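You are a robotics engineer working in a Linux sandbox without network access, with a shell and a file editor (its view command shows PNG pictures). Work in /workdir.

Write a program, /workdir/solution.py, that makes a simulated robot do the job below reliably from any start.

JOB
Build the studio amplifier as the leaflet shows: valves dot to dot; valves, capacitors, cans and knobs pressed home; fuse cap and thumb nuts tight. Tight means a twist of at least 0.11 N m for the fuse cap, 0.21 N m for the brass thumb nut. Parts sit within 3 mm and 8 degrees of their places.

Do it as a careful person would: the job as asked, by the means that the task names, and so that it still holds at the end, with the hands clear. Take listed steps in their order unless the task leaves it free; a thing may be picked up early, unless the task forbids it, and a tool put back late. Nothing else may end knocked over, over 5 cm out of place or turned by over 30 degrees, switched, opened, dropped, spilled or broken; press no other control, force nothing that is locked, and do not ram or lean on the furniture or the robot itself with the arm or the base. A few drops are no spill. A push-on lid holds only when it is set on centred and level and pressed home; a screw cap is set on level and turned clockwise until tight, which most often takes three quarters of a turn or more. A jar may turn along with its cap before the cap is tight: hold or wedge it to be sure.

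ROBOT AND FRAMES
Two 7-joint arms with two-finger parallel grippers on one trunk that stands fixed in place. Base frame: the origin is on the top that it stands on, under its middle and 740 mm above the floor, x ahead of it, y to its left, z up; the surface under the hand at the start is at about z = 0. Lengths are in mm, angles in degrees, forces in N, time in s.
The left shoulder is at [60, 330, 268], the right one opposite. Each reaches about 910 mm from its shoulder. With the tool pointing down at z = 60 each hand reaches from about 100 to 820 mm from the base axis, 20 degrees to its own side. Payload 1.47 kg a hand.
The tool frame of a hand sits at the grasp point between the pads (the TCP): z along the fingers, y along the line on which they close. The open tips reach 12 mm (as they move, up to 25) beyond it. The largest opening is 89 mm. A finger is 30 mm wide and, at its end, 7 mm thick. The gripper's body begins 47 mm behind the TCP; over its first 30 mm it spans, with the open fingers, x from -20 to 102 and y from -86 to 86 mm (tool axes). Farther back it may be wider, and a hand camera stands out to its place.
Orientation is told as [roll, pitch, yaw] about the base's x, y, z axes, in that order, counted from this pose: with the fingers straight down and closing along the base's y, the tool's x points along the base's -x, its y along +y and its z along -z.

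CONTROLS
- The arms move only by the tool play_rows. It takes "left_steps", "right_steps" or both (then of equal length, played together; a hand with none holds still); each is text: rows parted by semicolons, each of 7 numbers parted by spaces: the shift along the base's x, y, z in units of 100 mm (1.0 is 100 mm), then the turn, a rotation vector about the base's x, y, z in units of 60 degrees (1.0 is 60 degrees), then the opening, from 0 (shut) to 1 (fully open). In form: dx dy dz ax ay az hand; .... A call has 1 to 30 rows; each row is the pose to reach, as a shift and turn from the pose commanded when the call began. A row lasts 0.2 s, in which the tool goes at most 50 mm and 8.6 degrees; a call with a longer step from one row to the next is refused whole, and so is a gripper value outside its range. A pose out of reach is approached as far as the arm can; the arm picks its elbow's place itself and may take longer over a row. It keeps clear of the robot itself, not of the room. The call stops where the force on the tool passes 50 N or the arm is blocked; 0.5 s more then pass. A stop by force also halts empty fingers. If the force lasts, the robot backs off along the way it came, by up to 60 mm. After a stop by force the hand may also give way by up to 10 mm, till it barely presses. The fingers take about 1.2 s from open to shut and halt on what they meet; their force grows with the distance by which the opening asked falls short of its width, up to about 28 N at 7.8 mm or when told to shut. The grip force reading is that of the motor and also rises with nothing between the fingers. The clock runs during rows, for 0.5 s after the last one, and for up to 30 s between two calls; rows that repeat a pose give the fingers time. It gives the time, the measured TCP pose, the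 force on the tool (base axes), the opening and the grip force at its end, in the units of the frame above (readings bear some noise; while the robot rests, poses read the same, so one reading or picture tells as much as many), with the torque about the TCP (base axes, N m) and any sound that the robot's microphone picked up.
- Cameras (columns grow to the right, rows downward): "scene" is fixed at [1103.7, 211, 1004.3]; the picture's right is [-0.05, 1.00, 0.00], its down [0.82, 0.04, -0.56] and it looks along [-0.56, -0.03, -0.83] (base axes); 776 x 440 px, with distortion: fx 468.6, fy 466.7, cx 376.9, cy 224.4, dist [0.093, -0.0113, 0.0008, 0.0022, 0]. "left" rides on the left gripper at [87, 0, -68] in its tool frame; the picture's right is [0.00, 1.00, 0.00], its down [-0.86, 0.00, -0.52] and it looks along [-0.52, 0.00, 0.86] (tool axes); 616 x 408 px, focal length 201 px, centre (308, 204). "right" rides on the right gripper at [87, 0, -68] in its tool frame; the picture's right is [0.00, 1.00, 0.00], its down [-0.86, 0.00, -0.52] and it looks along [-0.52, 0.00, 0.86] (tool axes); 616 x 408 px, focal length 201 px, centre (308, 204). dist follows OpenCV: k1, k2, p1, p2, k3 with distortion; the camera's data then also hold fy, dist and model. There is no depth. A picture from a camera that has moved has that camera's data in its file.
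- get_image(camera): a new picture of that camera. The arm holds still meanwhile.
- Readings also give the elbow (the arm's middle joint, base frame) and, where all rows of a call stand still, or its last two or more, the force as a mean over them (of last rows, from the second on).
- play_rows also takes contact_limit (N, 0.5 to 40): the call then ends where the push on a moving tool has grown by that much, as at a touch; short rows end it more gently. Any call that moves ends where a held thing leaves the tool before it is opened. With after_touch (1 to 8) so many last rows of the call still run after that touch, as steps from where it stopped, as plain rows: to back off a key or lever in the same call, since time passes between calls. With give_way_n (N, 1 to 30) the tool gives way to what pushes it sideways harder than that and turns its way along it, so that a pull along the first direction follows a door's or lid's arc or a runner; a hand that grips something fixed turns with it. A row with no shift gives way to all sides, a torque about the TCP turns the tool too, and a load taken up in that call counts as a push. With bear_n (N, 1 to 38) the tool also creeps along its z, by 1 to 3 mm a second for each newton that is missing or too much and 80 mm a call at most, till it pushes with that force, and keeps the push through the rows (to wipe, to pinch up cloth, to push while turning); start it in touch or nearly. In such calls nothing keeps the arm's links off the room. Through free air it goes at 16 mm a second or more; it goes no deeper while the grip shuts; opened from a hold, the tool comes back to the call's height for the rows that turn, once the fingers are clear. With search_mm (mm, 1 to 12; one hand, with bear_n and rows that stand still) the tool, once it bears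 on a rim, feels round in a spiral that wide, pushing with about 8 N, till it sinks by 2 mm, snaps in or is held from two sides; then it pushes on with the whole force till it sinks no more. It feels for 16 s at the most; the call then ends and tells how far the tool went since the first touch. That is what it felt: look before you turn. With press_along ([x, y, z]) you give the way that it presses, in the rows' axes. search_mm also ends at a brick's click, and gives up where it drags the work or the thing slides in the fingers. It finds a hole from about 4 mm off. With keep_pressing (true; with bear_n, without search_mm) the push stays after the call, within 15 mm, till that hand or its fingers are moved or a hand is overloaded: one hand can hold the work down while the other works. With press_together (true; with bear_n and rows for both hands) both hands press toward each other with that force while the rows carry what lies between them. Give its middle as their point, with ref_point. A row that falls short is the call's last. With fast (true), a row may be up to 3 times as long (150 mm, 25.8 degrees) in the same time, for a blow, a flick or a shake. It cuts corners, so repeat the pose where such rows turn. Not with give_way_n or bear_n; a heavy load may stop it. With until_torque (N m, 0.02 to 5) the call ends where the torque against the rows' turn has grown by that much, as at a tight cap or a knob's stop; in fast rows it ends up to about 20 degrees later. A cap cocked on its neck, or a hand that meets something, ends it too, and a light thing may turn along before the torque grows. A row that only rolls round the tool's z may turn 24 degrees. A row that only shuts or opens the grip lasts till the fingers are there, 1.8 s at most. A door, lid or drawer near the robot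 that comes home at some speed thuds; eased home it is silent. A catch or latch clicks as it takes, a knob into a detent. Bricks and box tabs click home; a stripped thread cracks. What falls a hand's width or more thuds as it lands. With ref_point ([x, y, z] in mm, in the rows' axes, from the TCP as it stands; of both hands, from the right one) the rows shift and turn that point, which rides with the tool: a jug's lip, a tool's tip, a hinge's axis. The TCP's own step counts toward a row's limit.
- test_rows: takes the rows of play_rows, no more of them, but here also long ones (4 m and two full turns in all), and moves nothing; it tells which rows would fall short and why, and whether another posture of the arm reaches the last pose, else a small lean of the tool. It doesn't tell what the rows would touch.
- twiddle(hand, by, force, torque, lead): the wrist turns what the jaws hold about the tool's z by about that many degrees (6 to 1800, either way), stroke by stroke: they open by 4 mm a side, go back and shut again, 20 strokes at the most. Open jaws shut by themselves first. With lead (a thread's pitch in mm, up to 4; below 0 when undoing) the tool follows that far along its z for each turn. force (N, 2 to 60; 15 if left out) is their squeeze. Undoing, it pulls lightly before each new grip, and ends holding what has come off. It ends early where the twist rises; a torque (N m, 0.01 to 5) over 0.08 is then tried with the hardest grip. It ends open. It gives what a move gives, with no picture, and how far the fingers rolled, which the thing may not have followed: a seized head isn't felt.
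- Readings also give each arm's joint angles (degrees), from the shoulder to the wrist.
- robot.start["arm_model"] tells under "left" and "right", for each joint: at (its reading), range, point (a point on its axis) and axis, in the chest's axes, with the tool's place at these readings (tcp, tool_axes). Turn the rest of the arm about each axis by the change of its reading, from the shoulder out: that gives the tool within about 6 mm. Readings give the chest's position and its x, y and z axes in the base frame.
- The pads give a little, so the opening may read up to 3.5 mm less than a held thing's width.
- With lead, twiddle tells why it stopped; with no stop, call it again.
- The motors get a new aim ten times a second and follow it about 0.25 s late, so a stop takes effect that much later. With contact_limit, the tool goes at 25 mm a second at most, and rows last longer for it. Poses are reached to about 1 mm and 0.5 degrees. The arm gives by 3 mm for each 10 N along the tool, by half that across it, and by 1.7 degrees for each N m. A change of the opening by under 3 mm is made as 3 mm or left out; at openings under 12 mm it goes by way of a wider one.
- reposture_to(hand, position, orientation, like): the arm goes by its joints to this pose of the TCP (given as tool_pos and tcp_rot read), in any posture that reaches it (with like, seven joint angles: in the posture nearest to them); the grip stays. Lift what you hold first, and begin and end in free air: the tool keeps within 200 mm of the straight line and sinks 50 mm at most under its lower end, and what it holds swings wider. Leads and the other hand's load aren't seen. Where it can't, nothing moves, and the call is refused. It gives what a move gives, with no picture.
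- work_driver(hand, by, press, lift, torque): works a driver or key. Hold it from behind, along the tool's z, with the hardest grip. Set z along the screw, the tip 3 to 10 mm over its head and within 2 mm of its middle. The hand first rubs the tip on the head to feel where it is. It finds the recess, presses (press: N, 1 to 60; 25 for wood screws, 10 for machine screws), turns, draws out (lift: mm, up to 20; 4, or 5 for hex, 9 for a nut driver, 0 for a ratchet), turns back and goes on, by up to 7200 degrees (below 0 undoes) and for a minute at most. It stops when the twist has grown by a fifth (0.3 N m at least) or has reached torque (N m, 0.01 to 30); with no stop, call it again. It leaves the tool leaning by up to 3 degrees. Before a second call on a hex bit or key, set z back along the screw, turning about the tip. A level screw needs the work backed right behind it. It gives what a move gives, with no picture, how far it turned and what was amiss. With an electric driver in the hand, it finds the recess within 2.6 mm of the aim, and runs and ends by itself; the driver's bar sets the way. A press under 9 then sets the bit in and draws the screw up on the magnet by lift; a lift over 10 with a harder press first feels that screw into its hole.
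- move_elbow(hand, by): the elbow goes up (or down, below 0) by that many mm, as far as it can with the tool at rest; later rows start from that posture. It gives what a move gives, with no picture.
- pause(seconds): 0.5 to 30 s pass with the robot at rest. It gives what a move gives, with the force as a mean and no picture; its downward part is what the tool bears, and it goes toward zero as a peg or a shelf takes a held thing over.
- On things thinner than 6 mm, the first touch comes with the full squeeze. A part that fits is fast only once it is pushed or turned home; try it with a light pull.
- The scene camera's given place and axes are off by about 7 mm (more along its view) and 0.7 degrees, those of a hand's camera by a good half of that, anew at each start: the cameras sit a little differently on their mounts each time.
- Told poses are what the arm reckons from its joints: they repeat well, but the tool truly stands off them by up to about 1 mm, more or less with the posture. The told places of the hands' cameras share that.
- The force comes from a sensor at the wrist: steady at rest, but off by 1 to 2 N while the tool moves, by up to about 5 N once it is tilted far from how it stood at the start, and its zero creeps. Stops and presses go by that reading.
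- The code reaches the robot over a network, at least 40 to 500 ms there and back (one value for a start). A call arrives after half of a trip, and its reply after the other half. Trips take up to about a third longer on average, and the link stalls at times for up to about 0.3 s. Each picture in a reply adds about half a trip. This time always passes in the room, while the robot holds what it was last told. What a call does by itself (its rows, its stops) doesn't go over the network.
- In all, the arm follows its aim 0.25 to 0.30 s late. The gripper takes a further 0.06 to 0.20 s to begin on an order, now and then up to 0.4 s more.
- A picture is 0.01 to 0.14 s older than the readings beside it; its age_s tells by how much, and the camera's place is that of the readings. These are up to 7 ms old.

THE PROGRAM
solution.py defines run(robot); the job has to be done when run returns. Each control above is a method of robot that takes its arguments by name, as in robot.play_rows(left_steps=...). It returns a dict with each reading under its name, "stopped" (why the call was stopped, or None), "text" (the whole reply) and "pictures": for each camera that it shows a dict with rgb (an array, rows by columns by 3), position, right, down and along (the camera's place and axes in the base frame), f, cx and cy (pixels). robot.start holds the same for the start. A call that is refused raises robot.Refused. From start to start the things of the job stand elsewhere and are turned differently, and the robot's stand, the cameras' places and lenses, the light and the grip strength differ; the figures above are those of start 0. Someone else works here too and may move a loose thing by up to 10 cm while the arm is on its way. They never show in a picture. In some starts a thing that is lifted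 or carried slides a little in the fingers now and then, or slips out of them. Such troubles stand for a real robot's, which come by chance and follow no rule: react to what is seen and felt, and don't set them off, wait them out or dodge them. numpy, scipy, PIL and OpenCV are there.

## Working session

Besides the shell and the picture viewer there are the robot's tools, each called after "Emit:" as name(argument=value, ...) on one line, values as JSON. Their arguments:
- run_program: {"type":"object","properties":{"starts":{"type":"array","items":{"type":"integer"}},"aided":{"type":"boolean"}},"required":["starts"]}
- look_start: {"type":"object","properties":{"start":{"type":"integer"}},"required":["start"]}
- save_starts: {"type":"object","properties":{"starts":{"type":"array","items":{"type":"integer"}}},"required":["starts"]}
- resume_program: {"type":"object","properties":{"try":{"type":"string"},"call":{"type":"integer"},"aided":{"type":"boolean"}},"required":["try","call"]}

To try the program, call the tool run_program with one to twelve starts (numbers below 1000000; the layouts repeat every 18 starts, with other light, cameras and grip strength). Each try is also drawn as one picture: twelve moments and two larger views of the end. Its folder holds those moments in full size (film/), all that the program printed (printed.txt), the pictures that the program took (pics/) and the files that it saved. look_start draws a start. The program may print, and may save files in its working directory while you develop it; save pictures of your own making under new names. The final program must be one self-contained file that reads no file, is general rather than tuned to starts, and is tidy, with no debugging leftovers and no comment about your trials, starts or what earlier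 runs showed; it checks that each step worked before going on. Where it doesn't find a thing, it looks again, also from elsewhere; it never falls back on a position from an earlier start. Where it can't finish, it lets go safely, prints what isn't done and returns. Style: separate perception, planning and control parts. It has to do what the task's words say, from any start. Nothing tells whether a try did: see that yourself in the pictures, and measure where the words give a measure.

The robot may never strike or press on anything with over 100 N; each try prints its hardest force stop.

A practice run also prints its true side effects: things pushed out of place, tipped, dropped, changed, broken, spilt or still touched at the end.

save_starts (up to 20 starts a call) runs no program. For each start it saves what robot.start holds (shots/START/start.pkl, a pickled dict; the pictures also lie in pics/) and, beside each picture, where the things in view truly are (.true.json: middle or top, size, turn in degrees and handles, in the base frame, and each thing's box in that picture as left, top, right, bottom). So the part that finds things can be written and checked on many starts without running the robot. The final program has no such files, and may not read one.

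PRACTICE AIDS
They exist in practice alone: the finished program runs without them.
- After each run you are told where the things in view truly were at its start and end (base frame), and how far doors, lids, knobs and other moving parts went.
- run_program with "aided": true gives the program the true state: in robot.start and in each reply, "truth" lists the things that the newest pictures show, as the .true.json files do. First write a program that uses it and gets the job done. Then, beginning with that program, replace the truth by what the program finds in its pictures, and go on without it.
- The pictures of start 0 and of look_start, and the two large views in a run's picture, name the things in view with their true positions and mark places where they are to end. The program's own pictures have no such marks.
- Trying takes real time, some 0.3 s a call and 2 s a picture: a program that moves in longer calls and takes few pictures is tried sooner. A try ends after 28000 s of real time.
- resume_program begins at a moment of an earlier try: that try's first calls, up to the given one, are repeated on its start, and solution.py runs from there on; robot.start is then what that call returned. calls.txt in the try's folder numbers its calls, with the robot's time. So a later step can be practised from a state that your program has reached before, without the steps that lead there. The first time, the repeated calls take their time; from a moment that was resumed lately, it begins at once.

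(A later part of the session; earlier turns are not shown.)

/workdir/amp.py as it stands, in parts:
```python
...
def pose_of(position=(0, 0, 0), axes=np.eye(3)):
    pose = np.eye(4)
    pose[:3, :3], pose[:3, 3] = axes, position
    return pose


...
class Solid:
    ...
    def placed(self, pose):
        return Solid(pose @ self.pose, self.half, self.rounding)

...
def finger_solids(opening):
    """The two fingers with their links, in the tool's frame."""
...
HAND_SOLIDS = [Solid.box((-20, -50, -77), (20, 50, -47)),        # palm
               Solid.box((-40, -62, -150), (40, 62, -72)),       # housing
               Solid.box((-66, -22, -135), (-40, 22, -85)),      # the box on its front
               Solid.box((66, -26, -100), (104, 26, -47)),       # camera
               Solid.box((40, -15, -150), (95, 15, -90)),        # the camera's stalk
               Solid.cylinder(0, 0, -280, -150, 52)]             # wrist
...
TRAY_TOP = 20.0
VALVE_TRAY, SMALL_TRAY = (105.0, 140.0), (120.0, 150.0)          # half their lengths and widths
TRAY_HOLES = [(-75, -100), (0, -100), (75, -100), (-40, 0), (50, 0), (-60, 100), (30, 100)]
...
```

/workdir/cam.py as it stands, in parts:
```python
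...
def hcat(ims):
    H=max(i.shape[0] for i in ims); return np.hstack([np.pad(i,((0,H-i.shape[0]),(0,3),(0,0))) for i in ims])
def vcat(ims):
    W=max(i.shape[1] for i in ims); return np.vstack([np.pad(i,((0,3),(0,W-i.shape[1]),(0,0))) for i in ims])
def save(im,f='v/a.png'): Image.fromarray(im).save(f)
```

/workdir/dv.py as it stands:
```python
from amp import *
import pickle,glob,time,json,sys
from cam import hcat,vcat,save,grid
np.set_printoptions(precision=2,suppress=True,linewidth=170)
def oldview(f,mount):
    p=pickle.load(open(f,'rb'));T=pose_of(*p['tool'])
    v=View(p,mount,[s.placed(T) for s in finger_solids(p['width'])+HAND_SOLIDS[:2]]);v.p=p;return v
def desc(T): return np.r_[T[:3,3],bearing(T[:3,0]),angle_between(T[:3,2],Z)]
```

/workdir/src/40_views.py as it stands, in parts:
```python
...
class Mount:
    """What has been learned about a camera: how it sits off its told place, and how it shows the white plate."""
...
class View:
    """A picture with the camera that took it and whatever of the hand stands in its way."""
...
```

```bash
cd /workdir && for d in runs/008*; do echo $d $(ls $d/*.pkl | wc -l) $(tail -1 $d/log.txt | cut -c1-30); grep -h '^cal\|SETBACK\|no view\|^trays' $d/log.txt | sed 's/array//g; s/  */ /g; s/(105.0, 140.0)/V/; s/(120.0, 150.0)/S/' | cut -c1-120 | tr '\n' '|'; echo; done; grep -c repo runs/008*/log.txt | tr '\n' ' '; sed -n 3,22p runs/008_start19/log.txt | cut -c1-200
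```

```text
runs/008_start19 44 #130 t234 c11 l play3 {'fast
cal right [413.1 120.4 0. 50.8 0. ] 0.678493327230695 3106 [-2. 2.7 -0.3] [238. 209. 179.]|trays {V: ([ 201.9, -117.7, 0. , 44.1, 0. ]), S: ([691.8, 350.7, 0. , 36.8, 0. ])}|SETBACK the hand did not get through|SETBACK the hand did not get through|cal left [412.8 121.2 0. 51. 0. ] 0.7457816512961005 3214 [-0.2 -4. -4.8] [238. 223. 197.]|trays {V: ([ 202. , -118. , 0. , 44.5, 0. ]), S: ([733.4, 347.2, 0. , 126.9, 0. ])}|no view [911.4 343.3 20. ]|
runs/008_start21 47 #128 t237 c10 l play5 {'fast
cal right [399. 138.4 0. 44.8 0. ] 0.7434141203644804 3148 [ 3. -2.2 2.5] [243. 213. 183.]|trays {V: ([ 204.6, -109.7, 0. , 43.5, 0. ]), S: ([648. , 356.7, 0. , 53.6, 0. ])}|cal left [400.2 138. 0. 44.8 0. ] 0.6945452734904473 3194 [2.6 3.4 3.1] [217. 199. 176.]|trays {V: ([ 206.3, -109.5, 0. , 43.5, 0. ]), S: ([650. , 355.3, 0. , 53.9, 0. ])}|
runs/008_start22 47 #130 t257 c11 l play16 {'fas
cal right [399.3 137.9 0. 45. 0. ] 0.7092500206317965 3161 [ 0. -0.8 0.2] [254. 236. 196.]|trays {V: ([ 194.2, -130.6, 0. , 44.8, 0. ]), S: ([630.5, 347.5, 0. , 47.3, 0. ])}|cal left [399.2 138.8 0. 45.3 0. ] 0.722222864057403 3168 [-0.4 4.6 10. ] [244.5 209. 169. ]|trays {V: ([ 195.1, -131. , 0. , 45.2, 0. ]), S: ([630. , 349.9, 0. , 47.3, 0. ])}|
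runs/008_start23 47 #132 t225 c11 l play5 {'fast
cal right [400.2 137.3 0. 44.8 0. ] 0.7127302526772232 3209 [-0.9 -0.1 -3.6] [254. 244. 217.]|trays {V: ([ 194.8, -105.6, 0. , 40.5, 0. ]), S: ([646.9, 365.6, 0. , 42.9, 0. ])}|cal left [400.2 137.6 0. 45.1 0. ] 0.7404399536579841 3205 [-3.6 0.8 -1.8] [250. 219. 185.]|trays {V: ([ 195.5, -106.5, 0. , 40.8, 0. ]), S: ([646.7, 367.4, 0. , 43.1, 0. ])}|
runs/008_start25 48 #127 t230 c10 l play16 {'fas
cal right [399.8 138.4 0. 45. 0. ] 0.728767059882878 3133 [ 3. -3.7 -3.2] [254. 247. 224.]|trays {V: ([ 212. , -111.1, 0. , 41.8, 0. ]), S: ([673. , 375. , 0. , 40.3, 0. ])}|SETBACK the hand did not get through|cal left [399.4 138.9 0. 44.7 0. ] 0.7192258948233395 3205 [-0.6 -1.6 -2.2] [254. 254. 233.]|trays {V: ([ 210.6, -109.8, 0. , 41.6, 0. ]), S: ([673.7, 374.5, 0. , 40.1, 0. ])}|no view [848.1 338.3 20. ]|
runs/008_start28 45 #129 t210 c10 l play17 {'fas
cal right [398.9 137.6 0. 44.8 0. ] 0.7501525480964142 3198 [-2.1 -2.5 2.8] [252. 234. 205.]|trays {V: ([ 193.5, -123.7, 0. , 46.4, 0. ]), S: ([704.2, 346.2, 0. , 122.4, 0. ])}|SETBACK the hand did not get through|SETBACK the hand did not get through|cal left [398.3 138.6 0. 45. 0. ] 0.7075886186212917 3203 [ 3.7 1.7 -6.6] [254. 242. 214.]|trays {V: ([ 194.1, -123.1, 0. , 46.7, 0. ]), S: ([660.6, 357. , 0. , 32.7, 0. ])}|no view [828.8 298.5 20. ]|
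runs/008_start29 48 #138 t253 c11 l play4 {'fast
cal right [399. 137.6 0. 44.9 0. ] 0.7584391457968606 3232 [ 2.8 0.7 -4.5] [222. 202. 176.]|trays {V: ([ 207.5, -116.7, 0. , 44.8, 0. ]), S: ([655.4, 332.1, 0. , 40.8, 0. ])}|cal left [399.2 137. 0. 45. 0. ] 0.7315406231278299 3210 [-2.5 -0.2 -0.6] [248. 218. 187.]|trays {V: ([ 208.3, -117.3, 0. , 44.9, 0. ]), S: ([697.7, 328.1, 0. , 131. , 0. ])}|no view [875.5 337.1 20. ]|
runs/008_start30 48 #134 t257 c11 l play4 {'fast
cal right [400.2 137.6 0. 44.7 0. ] 0.7383902686369073 3117 [ 0.2 -6.9 4.3] [243. 212.5 177.5]|trays {V: ([ 207.3, -115. , 0. , 42.5, 0. ]), S: ([748. , 332.7, 0. , 134.1, 0. ])}|cal left [399.2 138.1 0. 44.8 0. ] 0.7239109682304817 3186 [-3.4 0.9 5.9] [239. 220.5 193. ]|trays {V: ([ 207. , -114.3, 0. , 42.6, 0. ]), S: ([703.3, 334.7, 0. , 44.1, 0. ])}|no view [879.7 310.7 20. ]|
runs/008_start31 45 #119 t215 c10 l play16 {'fas
cal right [400.4 137.3 0. 44.8 0. ] 0.7277393277741853 3232 [ 4.8 -0.5 4.7] [200. 182. 159.]|trays {V: ([ 200.6, -117.4, 0. , 46.8, 0. ]), S: ([653.8, 389.7, 0. , 46.9, 0. ])}|no view [216. 54. 51.]|cal left [400.3 137.2 0. 44.9 0. ] 0.7443611738486535 3207 [ 0.1 1.5 -3.2] [251. 230. 197.]|trays {V: ([ 200.4, -117.5, 0. , 46.9, 0. ]), S: ([696.9, 390.8, 0. , 136.9, 0. ])}|no view [872.8 417.9 20. ]|
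runs/008_start33 48 #128 t199 c10 l play17 {'fas
cal right [399.7 138.5 0. 44.9 0. ] 0.7363689218592734 3156 [-1.3 -2.4 -1.6] [231.5 215. 190.5]|trays {V: ([ 208.1, -115.5, 0. , 44.9, 0. ]), S: ([668.8, 341.5, 0. , 33.9, 0. ])}|SETBACK the hand did not get through|SETBACK the hand did not get through|cal left [400.1 137.9 0. 44.9 0. ] 0.7259523599297549 3204 [ 2.2 -4.2 7.1] [247. 224. 192.]|trays {V: ([ 208.9, -116.1, 0. , 44.9, 0. ]), S: ([669.2, 341. , 0. , 34. , 0. ])}|no view [838.6 286.3 20. ]|
runs/008_start34 48 #139 t225 c11 l play18 {'fas
cal right [432.8 137.9 0. -34.4 0. ] 0.7406710597994242 3112 [-2.9 1.9 1.9] [254. 237. 197.]|trays {V: ([ 209.4, -118.7, 0. , 45.2, 0. ]), S: ([703.6, 355.1, 0. , 32.4, 0. ])}|SETBACK the hand did not get through|cal left [432.6 137.6 0. -34.8 0. ] 0.7562316617053878 3223 [ 0.7 2.2 -4.2] [226. 209. 176.]|trays {V: ([ 207. , -116.8, 0. , 44.7, 0. ]), S: ([746.3, 342.3, 0. , 121.9, 0. ])}|no view [923.3 323.1 20. ]|
runs/008_start35 46 #128 t208 c10 l play2 {'fast
cal right [400. 139.1 0. 44.9 0. ] 0.7290586464246258 3123 [-3.1 -2. 9.2] [251.5 234. 206. ]|trays {V: ([211.7, -96.3, 0. , 41.9, 0. ]), S: ([731.5, 356.9, 0. , 124.2, 0. ])}|cal left [400.5 138.4 0. 45. 0. ] 0.7251692242936646 3182 [0.5 1.7 9.7] [255. 253. 219.]|trays {V: ([212.5, -97.1, 0. , 41.9, 0. ]), S: ([689.6, 365.8, 0. , 34.1, 0. ])}|no view [859.1 311.5 20. ]|
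runs/008_start19/log.txt:9 runs/008_start21/log.txt:8 runs/008_start22/log.txt:6 runs/008_start23/log.txt:9 runs/008_start25/log.txt:5 runs/008_start28/log.txt:7 runs/008_start29/log.txt:6 runs/008_start30/log.txt:7 runs/008_start31/log.txt:4 runs/008_start33/log.txt:4 runs/008_start34/log.txt:8 runs/008_start35/log.txt:8 chassis [425.  137.5   0.   50.    0. ]
  #1 t2 c0 l play7 {'fast': True} p[300.  619.8 400.3] h-40.2 l0.1 F[-0.1  0.2  0.3] T[-0.02, 0.0, 0.0] w88.8 q[-36 -18 -11 107  -4  91  93]
  #2 t5 c0 r play8 {'fast': True} p[402.7   4.9 281. ] h-143.3 l0.2 F[0.  0.2 0.1] T[-0.02, -0.02, -0.01] w88.8 q[ 44   0   0 108   0  72   8]
  #3 t7 c0 r play8 {'fast': True} p[426.3 103.1 256.5] h-268.1 l0.2 F[-0.1  0.  -0.1] T[0.01, -0.01, 0.0] w88.8 q[ 56  18  -7  89   2  73 136]
  pic p003_r_cal.pkl
  #5 t9 c1 r play5 {'fast': True} p[500.2 148.2 292.4] h-213.0 l0.3 F[0.  0.1 0. ] T[-0.02, 0.01, 0.0] w88.8 q[47 42  1 47  0 92 80]
  pic p004_r_cal.pkl
  #7 t12 c1 r play6 {'fast': True} p[440.5 158.2 237.3] h-127.9 l0.2 F[ 0.   0.1 -0.1] T[-0.02, 0.0, -0.01] w88.8 q[42 31 15 75 -8 76  4]
  pic p005_r_cal.pkl
  #9 t14 c1 r play5 {'fast': True} p[366.8 142.1 293.2] h-57.7 l0.2 F[-0.1 -0.1  0.2] T[0.02, -0.02, 0.0] w88.8 q[ 34  19  28  84  -9  79 -60]
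  pic p006_r_cal.pkl
  #11 t16 c1 r play5 {'fast': True} p[391.3 130.5 255.3] h11.8 l0.3 F[0.  0.1 0.2] T[-0.01, 0.0, 0.0] w88.8 q[  24   21   37   89  -13   73 -129]
  pic p007_r_cal.pkl
cal right [413.1 120.4   0.   50.8   0. ] 0.678493327230695 3106 [-2.   2.7 -0.3] [238. 209. 179.]
trays {(105.0, 140.0): array([ 201.9, -117.7,    0. ,   44.1,    0. ]), (120.0, 150.0): array([691.8, 350.7,   0. ,  36.8,   0. ])}
  #13 t20 c3 r play4 {'fast': True} p[390.1 130.2 370.9] h11.8 l0.4 F[-0.2  0.2 -0.1] T[-0.03, -0.02, 0.0] w88.8 q[  28   23   37   67  -14   93 -129]
  #14 t23 c3 r repo1  p[183.1  63.5 370. ] h-84.1 l19.0 F[-0.1  0.3 -0.2] T[-0.03, 0.01, 0.0] w88.8 q[ 66 -26   1 124  10  65 -31]
  #15 t25 c3 r play5 {'fast': True} p[182.6  63.5 229.9] h-84.0 l19.0 F[0.  0.1 0. ] T[-0.02, 0.02, 0.0] w88.8 q[ 67 -23   3 144  14  42 -36]
  pic p008_r_survey.pkl
  #17 t28 c3 r play8 {'fast': True} p[ 382.9 -142.4  231.2] h-188.0 l19.3 F[0.2 0.  0. ] T[0.0, 0.02, 0.01] w88.8 q[ 17 -31  18 149  -5  46  45]
```

```bash
cd /workdir && for d in runs/008*; do echo -n "$(date -r $d/start.pkl +%H:%M)-$(date -r $d/log.txt +%H:%M)-$(date -r $d/film.png +%H:%M) "; done; echo; grep -h -B3 'SETBACK' runs/008_start{19,25,28,34}/log.txt | grep -v pic | cut -c1-330
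```

```text
22:18-22:23-00:00 22:18-22:24-00:00 22:18-22:24-00:00 22:18-22:23-00:00 22:18-22:24-00:00 22:18-22:24-00:00 22:18-22:24-00:00 22:19-22:25-00:00 22:19-22:24-00:00 22:18-22:23-00:00 22:19-22:25-00:00 22:19-22:24-00:00 
  #49 t86 c5 r play1  p[ 278.6 -270.8  125.3] h-139.7 l0.2 F[-0.3  0.1  0.1] T[-0.01, -0.04, -0.01] w88.8
  #50 t89 c5 r play16 {'fast': True} p[136.7 135.1 170. ] h-23.9 l14.6 F[-0.2 -0.3  0. ] T[0.04, -0.03, 0.0] w88.8 q[ 80   8   7 117 -17  61 -60] ['right hand out of reach, approached as far as the arm can: row 13 (row 13: the arm would meet the other arm; short by 7.0 mm and 2.0 degrees)']
SETBACK the hand did not get through
  #51 t91 c5 r play7 {'fast': True} p[137.  134.8 170. ] h-24.0 l14.6 F[-0.3 -0.1  0. ] T[0.02, -0.04, 0.0] w60.0 q[ 80   8   7 118 -17  61 -60] ['right hand out of reach, approached as far as the arm can: row 1 (row 1: the arm would meet the other arm; short by 5.0 mm and 17.0 degrees)']
SETBACK the hand did not get through
--
  #68 t125 c6 r repo1  p[102.4 -76.8 369.8] h61.2 l0.1 F[-0.1 -0.2  0.1] T[0.04, -0.01, 0.0] w88.7 q[  81  -42    0  129    0   93 -160]
  #69 t127 c6 r play3 {'fast': True} p[102.2 -76.4 300. ] h60.6 l0.4 F[-0.1 -0.1  0.1] T[0.01, -0.02, 0.0] w88.7 q[  81  -45    0  142    0   83 -160]
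  #70 t131 c6 r play18 {'fast': True} p[ 321.5 -465.5  399.5] h60.0 l0.0 F[-0.2  0.1  0.1] T[-0.01, -0.04, 0.01] w88.7 q[ 114  -91  -18  106  -52  157 -175] ["right hand out of reach, approached as far as the arm can: row 15 (row 15: the arm would meet the robot's body; short by 17.0 mm and 0.0 degrees)"]
SETBACK the hand did not get through
--
  #54 t85 c5 r play1  p[ 358.5 -187.7  125.2] h-122.9 l0.2 F[-0.1 -0.2  0.1] T[0.03, -0.02, 0.0] w88.7
  #55 t89 c5 r play16 {'fast': True} p[111.6  99.7 161. ] h-51.5 l18.9 F[-0.4 -0.4 -0.2] T[0.07, -0.09, 0.05] w88.7 q[ 52  11  39 116 -19  72 -28] ['right hand out of reach, approached as far as the arm can: row 14 (row 14: the arm would meet the other arm; short by 26.0 mm and 0.0 degrees)']
SETBACK the hand did not get through
--
  #74 t119 c6 r play5 {'fast': True} p[  81.8 -100.6  300. ] h-102.2 l0.1 F[ 0.  -0.2 -0.1] T[0.03, -0.01, 0.01] w88.7 q[ 67 -52  11 145   9  87  -4]
  #75 t122 c6 r play13 {'fast': True} p[ 294.4 -425.   399.8] h37.1 l0.2 F[-0.3 -0.2  0.2] T[0.05, -0.04, -0.01] w88.7 q[ 120  -92  -16  110  -42  156 -135]
  #76 t124 c6 r play5 {'fast': True} p[ 325.6 -472.9  400.2] h57.2 l0.1 F[-0.2 -0.5 -0.2] T[0.07, -0.02, -0.01] w88.7 q[ 113  -91  -19  105  -54  157 -175] ["right hand out of reach, approached as far as the arm can: row 2 (row 2: the arm would meet the robot's body; short by 8.0 mm and 3.0 degrees)"]
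SETBACK the hand did not get through
--
  #72 t113 c6 r play1  p[ 97.1 -86.2 168.5] h42.2 l0.0 F[ 0.  -0.4 -0.5] T[0.07, 0.0, 0.01] w88.8
  #73 t115 c6 r play4 {'fast': True} p[ 96.  -86.7 299.4] h42.3 l0.0 F[-0.1 -0.1 -0.8] T[0.01, -0.01, 0.01] w88.8 q[ 119  -53  -24  142  -19   88 -118]
  #74 t119 c6 r play18 {'fast': True} p[ 319.8 -462.6  400.2] h59.1 l0.3 F[-0.1  0.  -0.6] T[0.0, -0.02, 0.01] w88.8 q[ 114  -91  -18  106  -51  156 -173] ["right hand out of reach, approached as far as the arm can: row 15 (row 15: the arm would meet the robot's body; short by 20.0 mm and 1.0 degrees)"]
SETBACK the hand did not get through
```

```bash
cd /workdir && cat >> dv.py <<'E'
def load(d,pat='*'):
    "all views of a run folder, with the last calibration of each camera"
    M={'left':Mount(),'right':Mount()};V=[]
    for f in sorted(glob.glob(f'{d}/p[0-9]*_{pat}.pkl')):
        p=pickle.load(open(f,'rb'));m=M[p['side']];m.error=p['error'];m.white=p['white']
        T=pose_of(*p['tool']);v=View(p,m,[s.placed(T) for s in finger_solids(p['width'])+HAND_SOLIDS[:2]]);v.p=p;v.name=f.split('/')[-1][:-4];v.tool=T;v.side=p['side'];V.append(v)
    return V
E
python - <<'E'
from dv import *
rows=[]
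for s,side in((28,'r'),(31,'r'),(22,'l'),(25,'l')):
    V=load(f'runs/008_start{s}',f'{side}_survey');rows.append(hcat([cv2.resize(v.rgb[:340],None,fx=.76,fy=.76,interpolation=cv2.INTER_AREA) for v in V[:4]]))
save(vcat(rows))
E
```

```text
(no output)
```

View /workdir/v/a.png

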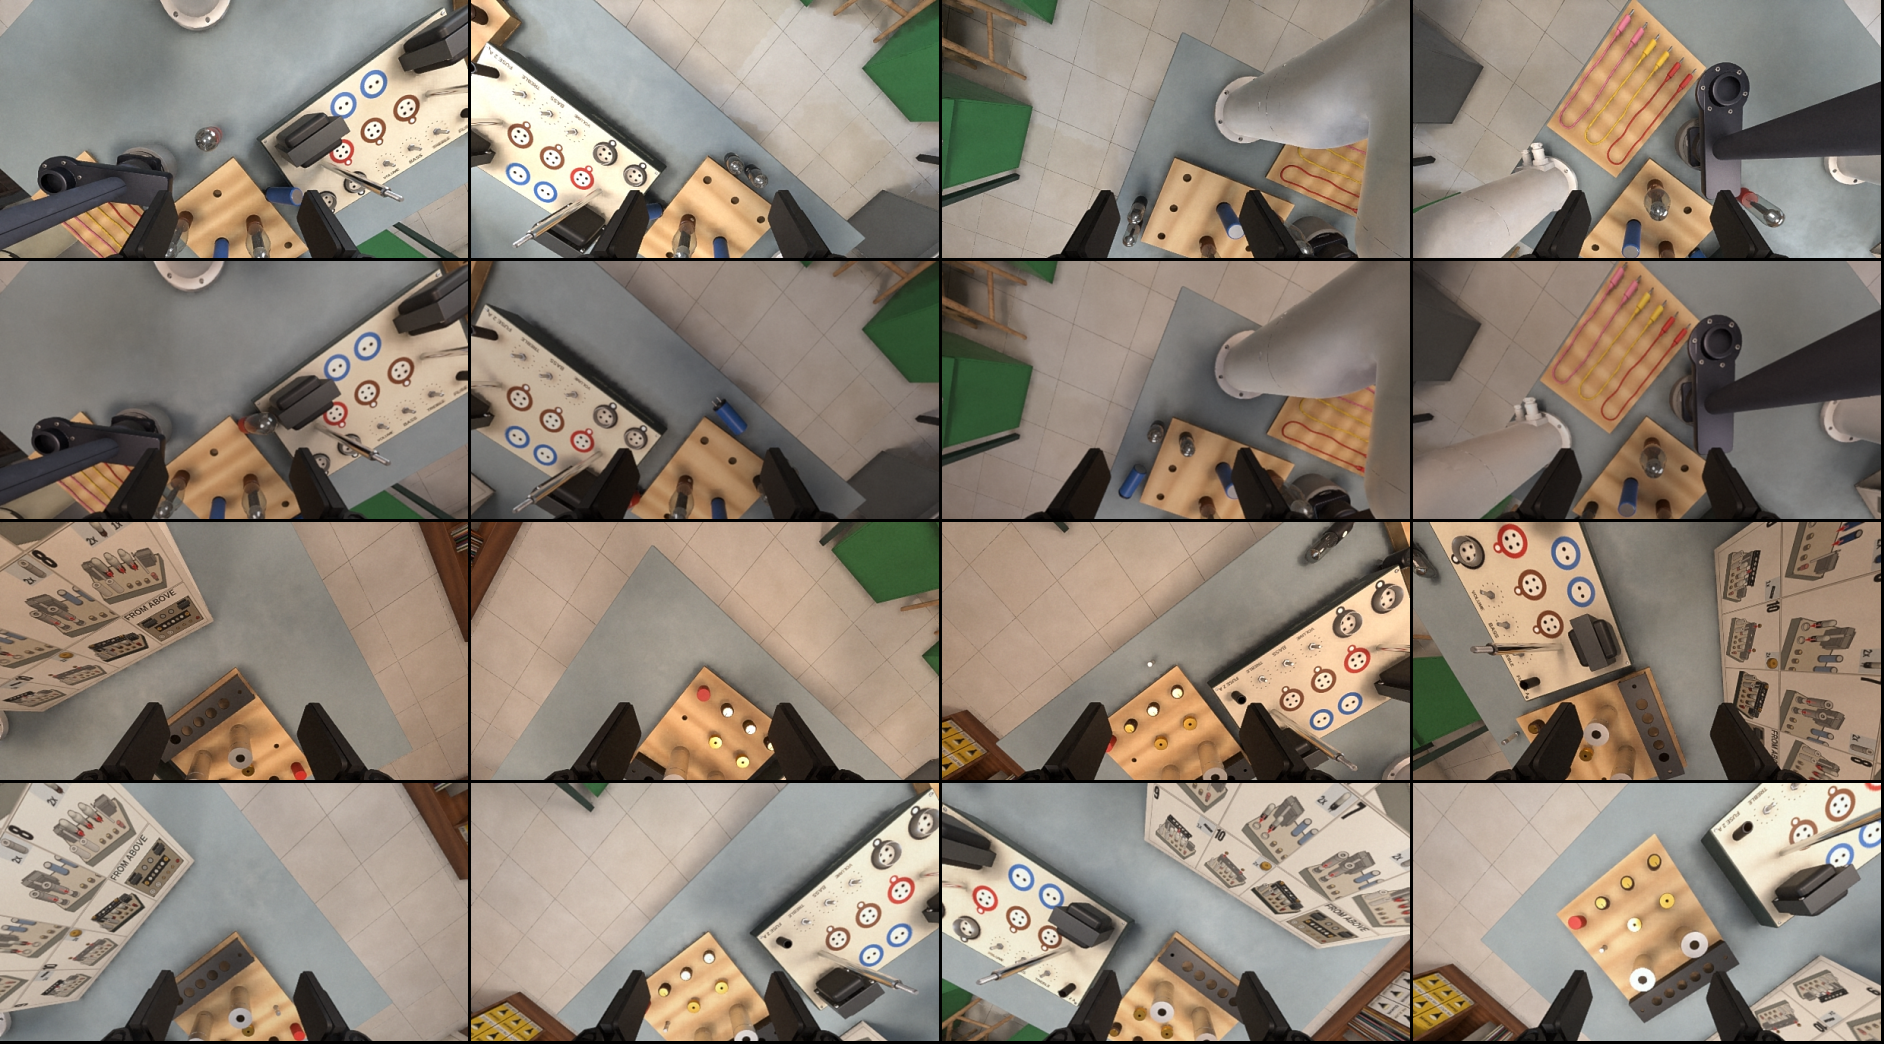

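```bash
cd /workdir && ls && wc -l src/* && cat mk.sh && cat src/00* src/10_geometry.py src/20_robot_shape.py src/30_kit.py
```

```text
amp.py
ba.py
cam.py
devhook.py
devlib.py
dv.py
exp.py
fix004.pkl
geo.py
lg.sh
mk.sh
mont.py
pics
plan18.py
runs
shots
solution.py
src
start0
t.py
tab.py
v
  174 src/10_geometry.py
   38 src/20_robot_shape.py
   83 src/30_kit.py
  239 src/40_views.py
  155 src/60_planning.py
  108 src/70_control.py
  797 total
#!/bin/bash
cat /workdir/src/[0-9]*.py > /workdir/amp.py
"""Builds the studio amplifier of the leaflet with two arms.

The file has five parts: geometry, the kit's dimensions, perception, planning and control, followed by the job itself.
Lengths are in mm and angles in degrees; a pose is a 4 x 4 matrix in the base frame unless something else is said.
"""
from dataclasses import dataclass, field
from functools import cached_property, lru_cache
from itertools import product

import cv2
import numpy as np
from scipy import ndimage
from scipy.spatial.transform import Rotation

# ======================================================================================================================
# Geometry
# ======================================================================================================================

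X, Y, Z = np.eye(3)
FINGERS_DOWN = np.diag([-1.0, 1.0, -1.0])


def norm(v):
    return np.linalg.norm(v, axis=-1)


def unit(v):
    v = np.asarray(v, float)
    return v / np.maximum(norm(v), 1e-9)[..., None]


def wrap(angle):
    return (angle + 180) % 360 - 180


def turn(axis, angle):
    """Rotation matrix about an axis."""
    return Rotation.from_rotvec(unit(axis) * angle, degrees=True).as_matrix()


def rotation_vector(matrix):
    return Rotation.from_matrix(matrix).as_rotvec(degrees=True)


def angle_between(a, b):
    return np.degrees(np.arccos(np.clip(np.sum(unit(a) * unit(b), axis=-1), -1, 1)))


def bearing(v):
    """Direction of a vector seen from above."""
    return np.degrees(np.arctan2(v[1], v[0]))


def spokes(angles):
    """Level unit vectors at these bearings."""
    a = np.radians(angles)
    return np.stack([np.cos(a), np.sin(a), np.zeros_like(a)], axis=-1)


def pose_of(position=(0, 0, 0), axes=np.eye(3)):
    pose = np.eye(4)
    pose[:3, :3], pose[:3, 3] = axes, position
    return pose


def place(pose, points):
    """Points of a body's own frame in the frame that its pose is given in."""
    return np.asarray(points, float) @ pose[:3, :3].T + pose[:3, 3]


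def unplace(pose, points):
    return (np.asarray(points, float) - pose[:3, 3]) @ pose[:3, :3]


def inverse(pose):
    return pose_of(-pose[:3, 3] @ pose[:3, :3], pose[:3, :3].T)


def shifted(pose, shift):
    return pose_of(pose[:3, 3] + shift, pose[:3, :3])


def swung(pose, rotation, centre):
    """The pose turned about a point."""
    return pose_of(rotation @ (pose[:3, 3] - centre) + centre, rotation @ pose[:3, :3])


def least_turn(a, b):
    """The smallest rotation that takes direction a to direction b."""
    axis = np.cross(a, b)
    if norm(axis) < 1e-9:
        axis = np.cross(a, X if abs(a[0]) < 0.9 else Y)
    return turn(axis, angle_between(a, b))


def tool_axes(heading, lean=0.0):
    """A tool that points down with its camera behind the fingers; leaning swings the fingers forward."""
    return turn(Z, heading) @ turn(Y, -lean) @ FINGERS_DOWN


def heading_of(tool):
    return bearing(tool[:3, 1]) - 90


@dataclass
class Solid:
    """An upright prism of its own frame with rounded sides: a box, or a cylinder if rounded all the way."""
    pose: np.ndarray
    half: np.ndarray
    rounding: float = 0.0

    @staticmethod
    def box(low, high):
        low, high = np.array(low, float), np.array(high, float)
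        return Solid(pose_of((low + high) / 2), (high - low) / 2)

    @staticmethod
    def cylinder(x, y, bottom, top, radius):
        return Solid(pose_of((x, y, (bottom + top) / 2)), np.array([radius, radius, (top - bottom) / 2]), radius)

    def placed(self, pose):
        return Solid(pose @ self.pose, self.half, self.rounding)

    def distance(self, points):
        """Signed distance from the surface, below zero inside."""
        q = np.abs(unplace(self.pose, points))
        a, b = q[..., 0] - (self.half[0] - self.rounding), q[..., 1] - (self.half[1] - self.rounding)
        side = np.hypot(np.maximum(a, 0), np.maximum(b, 0)) + np.minimum(np.maximum(a, b), 0) - self.rounding
        end = q[..., 2] - self.half[2]
        return np.hypot(np.maximum(side, 0), np.maximum(end, 0)) + np.minimum(np.maximum(side, end), 0)

    def hides(self, eye, points):
        """Which points lie behind this solid, seen from the eye."""
        origin = unplace(self.pose, eye)
        ray = unplace(self.pose, points) - origin
        ray = np.where(np.abs(ray) < 1e-9, 1e-9, ray)
        a, b = (-self.half - origin) / ray, (self.half - origin) / ray
        enter, leave = np.minimum(a, b).max(axis=-1), np.maximum(a, b).min(axis=-1)
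        if self.rounding:
            square = ray[..., 0] ** 2 + ray[..., 1] ** 2
            middle = -(ray[..., :2] @ origin[:2]) / square
            reach = np.sqrt(np.maximum(middle ** 2 - (origin[:2] @ origin[:2] - self.rounding ** 2) / square, 0))
            enter, leave = np.maximum(enter, middle - reach), np.minimum(leave, middle + reach)
        return (enter < leave) & (leave > 0) & (enter < 1 - 1.5 / norm(ray))

    def skin(self, spacing):
        """Points all over the surface of the enclosing box."""
        ticks = [np.linspace(-h, h, int(np.ceil(2 * h / spacing)) + 1) for h in self.half]
        grid = np.stack(np.meshgrid(*ticks), axis=-1).reshape(-1, 3)
        grid = grid[np.isclose(np.abs(grid), self.half).any(axis=1)]
        if self.rounding:
            grid[:, :2] *= np.minimum(1, self.rounding / np.maximum(norm(grid[:, :2]), 1e-9))[:, None]
        return place(self.pose, grid)


def clearance(solids, points, horizon=40.0):
    """Distance of each point from the nearest solid, as far as the horizon."""
    flat = points.reshape(-1, 3)
    least = np.full(len(flat), horizon)
    for solid in solids:
        extent = np.abs(solid.pose[:3, :3]) @ solid.half + horizon
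        near = np.flatnonzero(np.abs(flat[:, 2] - solid.pose[2, 3]) < extent[2])
        near = near[(np.abs(flat[near, :2] - solid.pose[:2, 3]) < extent[:2]).all(axis=1)]
        least[near] = np.minimum(least[near], solid.distance(flat[near]))
    return least.reshape(points.shape[:-1])


def hidden(solids, eye, points):
    behind = np.zeros(points.shape[:-1], bool)
    for solid in solids:
        behind |= solid.hides(eye, points)
    return behind


# ======================================================================================================================
# Dimensions: the robot
# ======================================================================================================================

FULL_OPENING = 88.8
CAMERA_IN_TOOL = np.array([87.3, 0.0, -68.0])
CAMERA_TILT = 31.1                                   # between the fingers and the hand camera's line of sight
SHOULDERS = {"left": np.array([60.0, 330.0, 268.0]), "right": np.array([60.0, -330.0, 268.0])}

STAND = [Solid.cylinder(-8, 0, 0, 100, 50),          # the mast between the arms: foot, bracket and tube
         Solid.box((-140, -30, 85), (70, 31, 138)),
         Solid.cylinder(0, 0, 0, 700, 30).placed(pose_of((-10, 0, 130), turn(Y, -17))),
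         *(Solid.cylinder(x, y, 0, 330, 68) for x, y, _ in SHOULDERS.values())]
BENCH = Solid.box((-1500, -1500, -100), (1500, 1500, 0))


def fingertip(opening):
    """How far the fingers reach beyond the TCP at an opening."""
    return 55 * np.sqrt(1 - ((opening - 18) / 110) ** 2) - 30


def finger_solids(opening):
    """The two fingers with their links, in the tool's frame."""
    tip, pad = fingertip(opening), opening / 2
    steps = [(15, 0, 7, tip - 12, tip), (15, 0, 12, tip - 37, tip - 12), (15, 3, 22, tip - 50, tip - 37),
             (19, 8, 41, -77, tip - 50)]
    return [Solid.box((-x, min(s * (pad + a), s * (pad + b)), low), (x, max(s * (pad + a), s * (pad + b)), high))
            for x, a, b, low, high in steps for s in (-1, 1)]


HAND_SOLIDS = [Solid.box((-20, -50, -77), (20, 50, -47)),        # palm
               Solid.box((-40, -62, -150), (40, 62, -72)),       # housing
               Solid.box((-66, -22, -135), (-40, 22, -85)),      # the box on its front
               Solid.box((66, -26, -100), (104, 26, -47)),       # camera
               Solid.box((40, -15, -150), (95, 15, -90)),        # the camera's stalk
               Solid.cylinder(0, 0, -280, -150, 52)]             # wrist


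# ======================================================================================================================
# Dimensions: the kit
# ======================================================================================================================

@dataclass
class Edges:
    """Points on a body's edges, each with the edge's direction, the normals of the two faces that meet there, and
    the side on which the picture is brighter (zero where that is not known)."""
    points: np.ndarray
    tangents: np.ndarray
    faces: np.ndarray
    brighter: np.ndarray

    @staticmethod
    def join(pieces):
        return Edges(*(np.concatenate([getattr(piece, name) for piece in pieces]) for name in Edges.__annotations__))

    @staticmethod
    def circle(centre, radius, brighter=0, faces=((0, 1), (0, 1)), spacing=3.0):
        """A level circle; brighter is +1 for outside, and each face is given as its (outward, upward) normal."""
        count = max(8, int(2 * np.pi * radius / spacing))
        out = spokes(np.arange(count) * 360 / count)
        normals = np.stack([a * out + b * Z for a, b in faces], axis=1)
        return Edges(np.array(centre) + radius * out, np.cross(Z, out), normals, brighter * out)

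    @staticmethod
    def rectangle(half_length, half_width, height, brighter=0, faces=((0, 1), (0, 1)), spacing=6.0):
        pieces = []
        for out, distance, half in zip(spokes([0, 90, 180, 270]), [half_length, half_width] * 2,
                                       [half_width, half_length] * 2):
            along = np.cross(Z, out)
            points = distance * out + height * Z + np.arange(spacing / 2 - half, half, spacing)[:, None] * along
            each = np.ones((len(points), 1))
            normals = np.stack([each * (a * out + b * Z) for a, b in faces], axis=1)
            pieces.append(Edges(points, each * along, normals, each * brighter * out))
        return Edges.join(pieces)

    def facing(self, eye):
        """The edges that a convex body shows to an eye given in its own frame."""
        shown = np.einsum("nfk,nk->nf", self.faces, unit(eye - self.points)).max(axis=1) > 0.12
        return Edges(self.points[shown], self.tangents[shown], self.faces[shown], self.brighter[shown])


# The chassis' frame stands on the bench under its middle, with x toward the fuse holder and y toward the back.
PLATE = 50.0
CAPACITOR_SOCKETS = [(-22, 68), (34, 68)]
DRIVER_SOCKETS = [(-135, -68), (-70, -68)]
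OUTPUT_SOCKETS = [(0, 0), (62, 0)]
RECTIFIER_SOCKET = (-62, 0)
SHAFTS = [(-8, -68), (40, -68), (88, -68)]
FUSE_HOLDER = (140, -68)
POSTS = [(100, 0), (-100, 0)]
OPEN_RINGS = [*CAPACITOR_SOCKETS, *OUTPUT_SOCKETS, RECTIFIER_SOCKET]
RING_RADII = (16.8, 22.3)

CHASSIS_SOLIDS = [Solid.box((-170, -105, 0), (170, 105, PLATE)),
                  Solid.box((-156, 40, PLATE), (-75, 100, 122)), Solid.box((84, 41, PLATE), (156, 99, 116)),
                  Solid.cylinder(*FUSE_HOLDER, PLATE, 77, 8.5),
                  *(Solid.cylinder(*at, PLATE, 59, 18.5) for at in DRIVER_SOCKETS),
                  *(Solid.cylinder(*at, PLATE, 66, 3) for at in SHAFTS),
                  *(Solid.cylinder(*at, PLATE, 166, 6) for at in POSTS),
                  *(Solid.cylinder(*at, 166, 183, 3) for at in POSTS)]


def printed_edges():
    """What is printed on the chassis' plate: its border, the rings round the sockets and the dots before them."""
    pieces = [Edges.rectangle(167.7, 102.6, PLATE, -1)]
    pieces += [Edges.circle((*at, PLATE), RING_RADII[0], -1) for at in OPEN_RINGS]
    pieces += [Edges.circle((*at, PLATE), RING_RADII[1], +1) for at in OPEN_RINGS + DRIVER_SOCKETS]
    for x, y in [*OUTPUT_SOCKETS, RECTIFIER_SOCKET, *DRIVER_SOCKETS]:
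        pieces.append(Edges.circle((x, y - 25, PLATE), 3.9, -1))
    return Edges.join(pieces)


CHASSIS_EDGES = printed_edges()


TRAY_TOP = 20.0
VALVE_TRAY, SMALL_TRAY = (105.0, 140.0), (120.0, 150.0)          # half their lengths and widths
TRAY_HOLES = [(-75, -100), (0, -100), (75, -100), (-40, 0), (50, 0), (-60, 100), (30, 100)]
TRAY_HOLE_RADIUS = 9.0

cat: 'src/00*': No such file or directory
```

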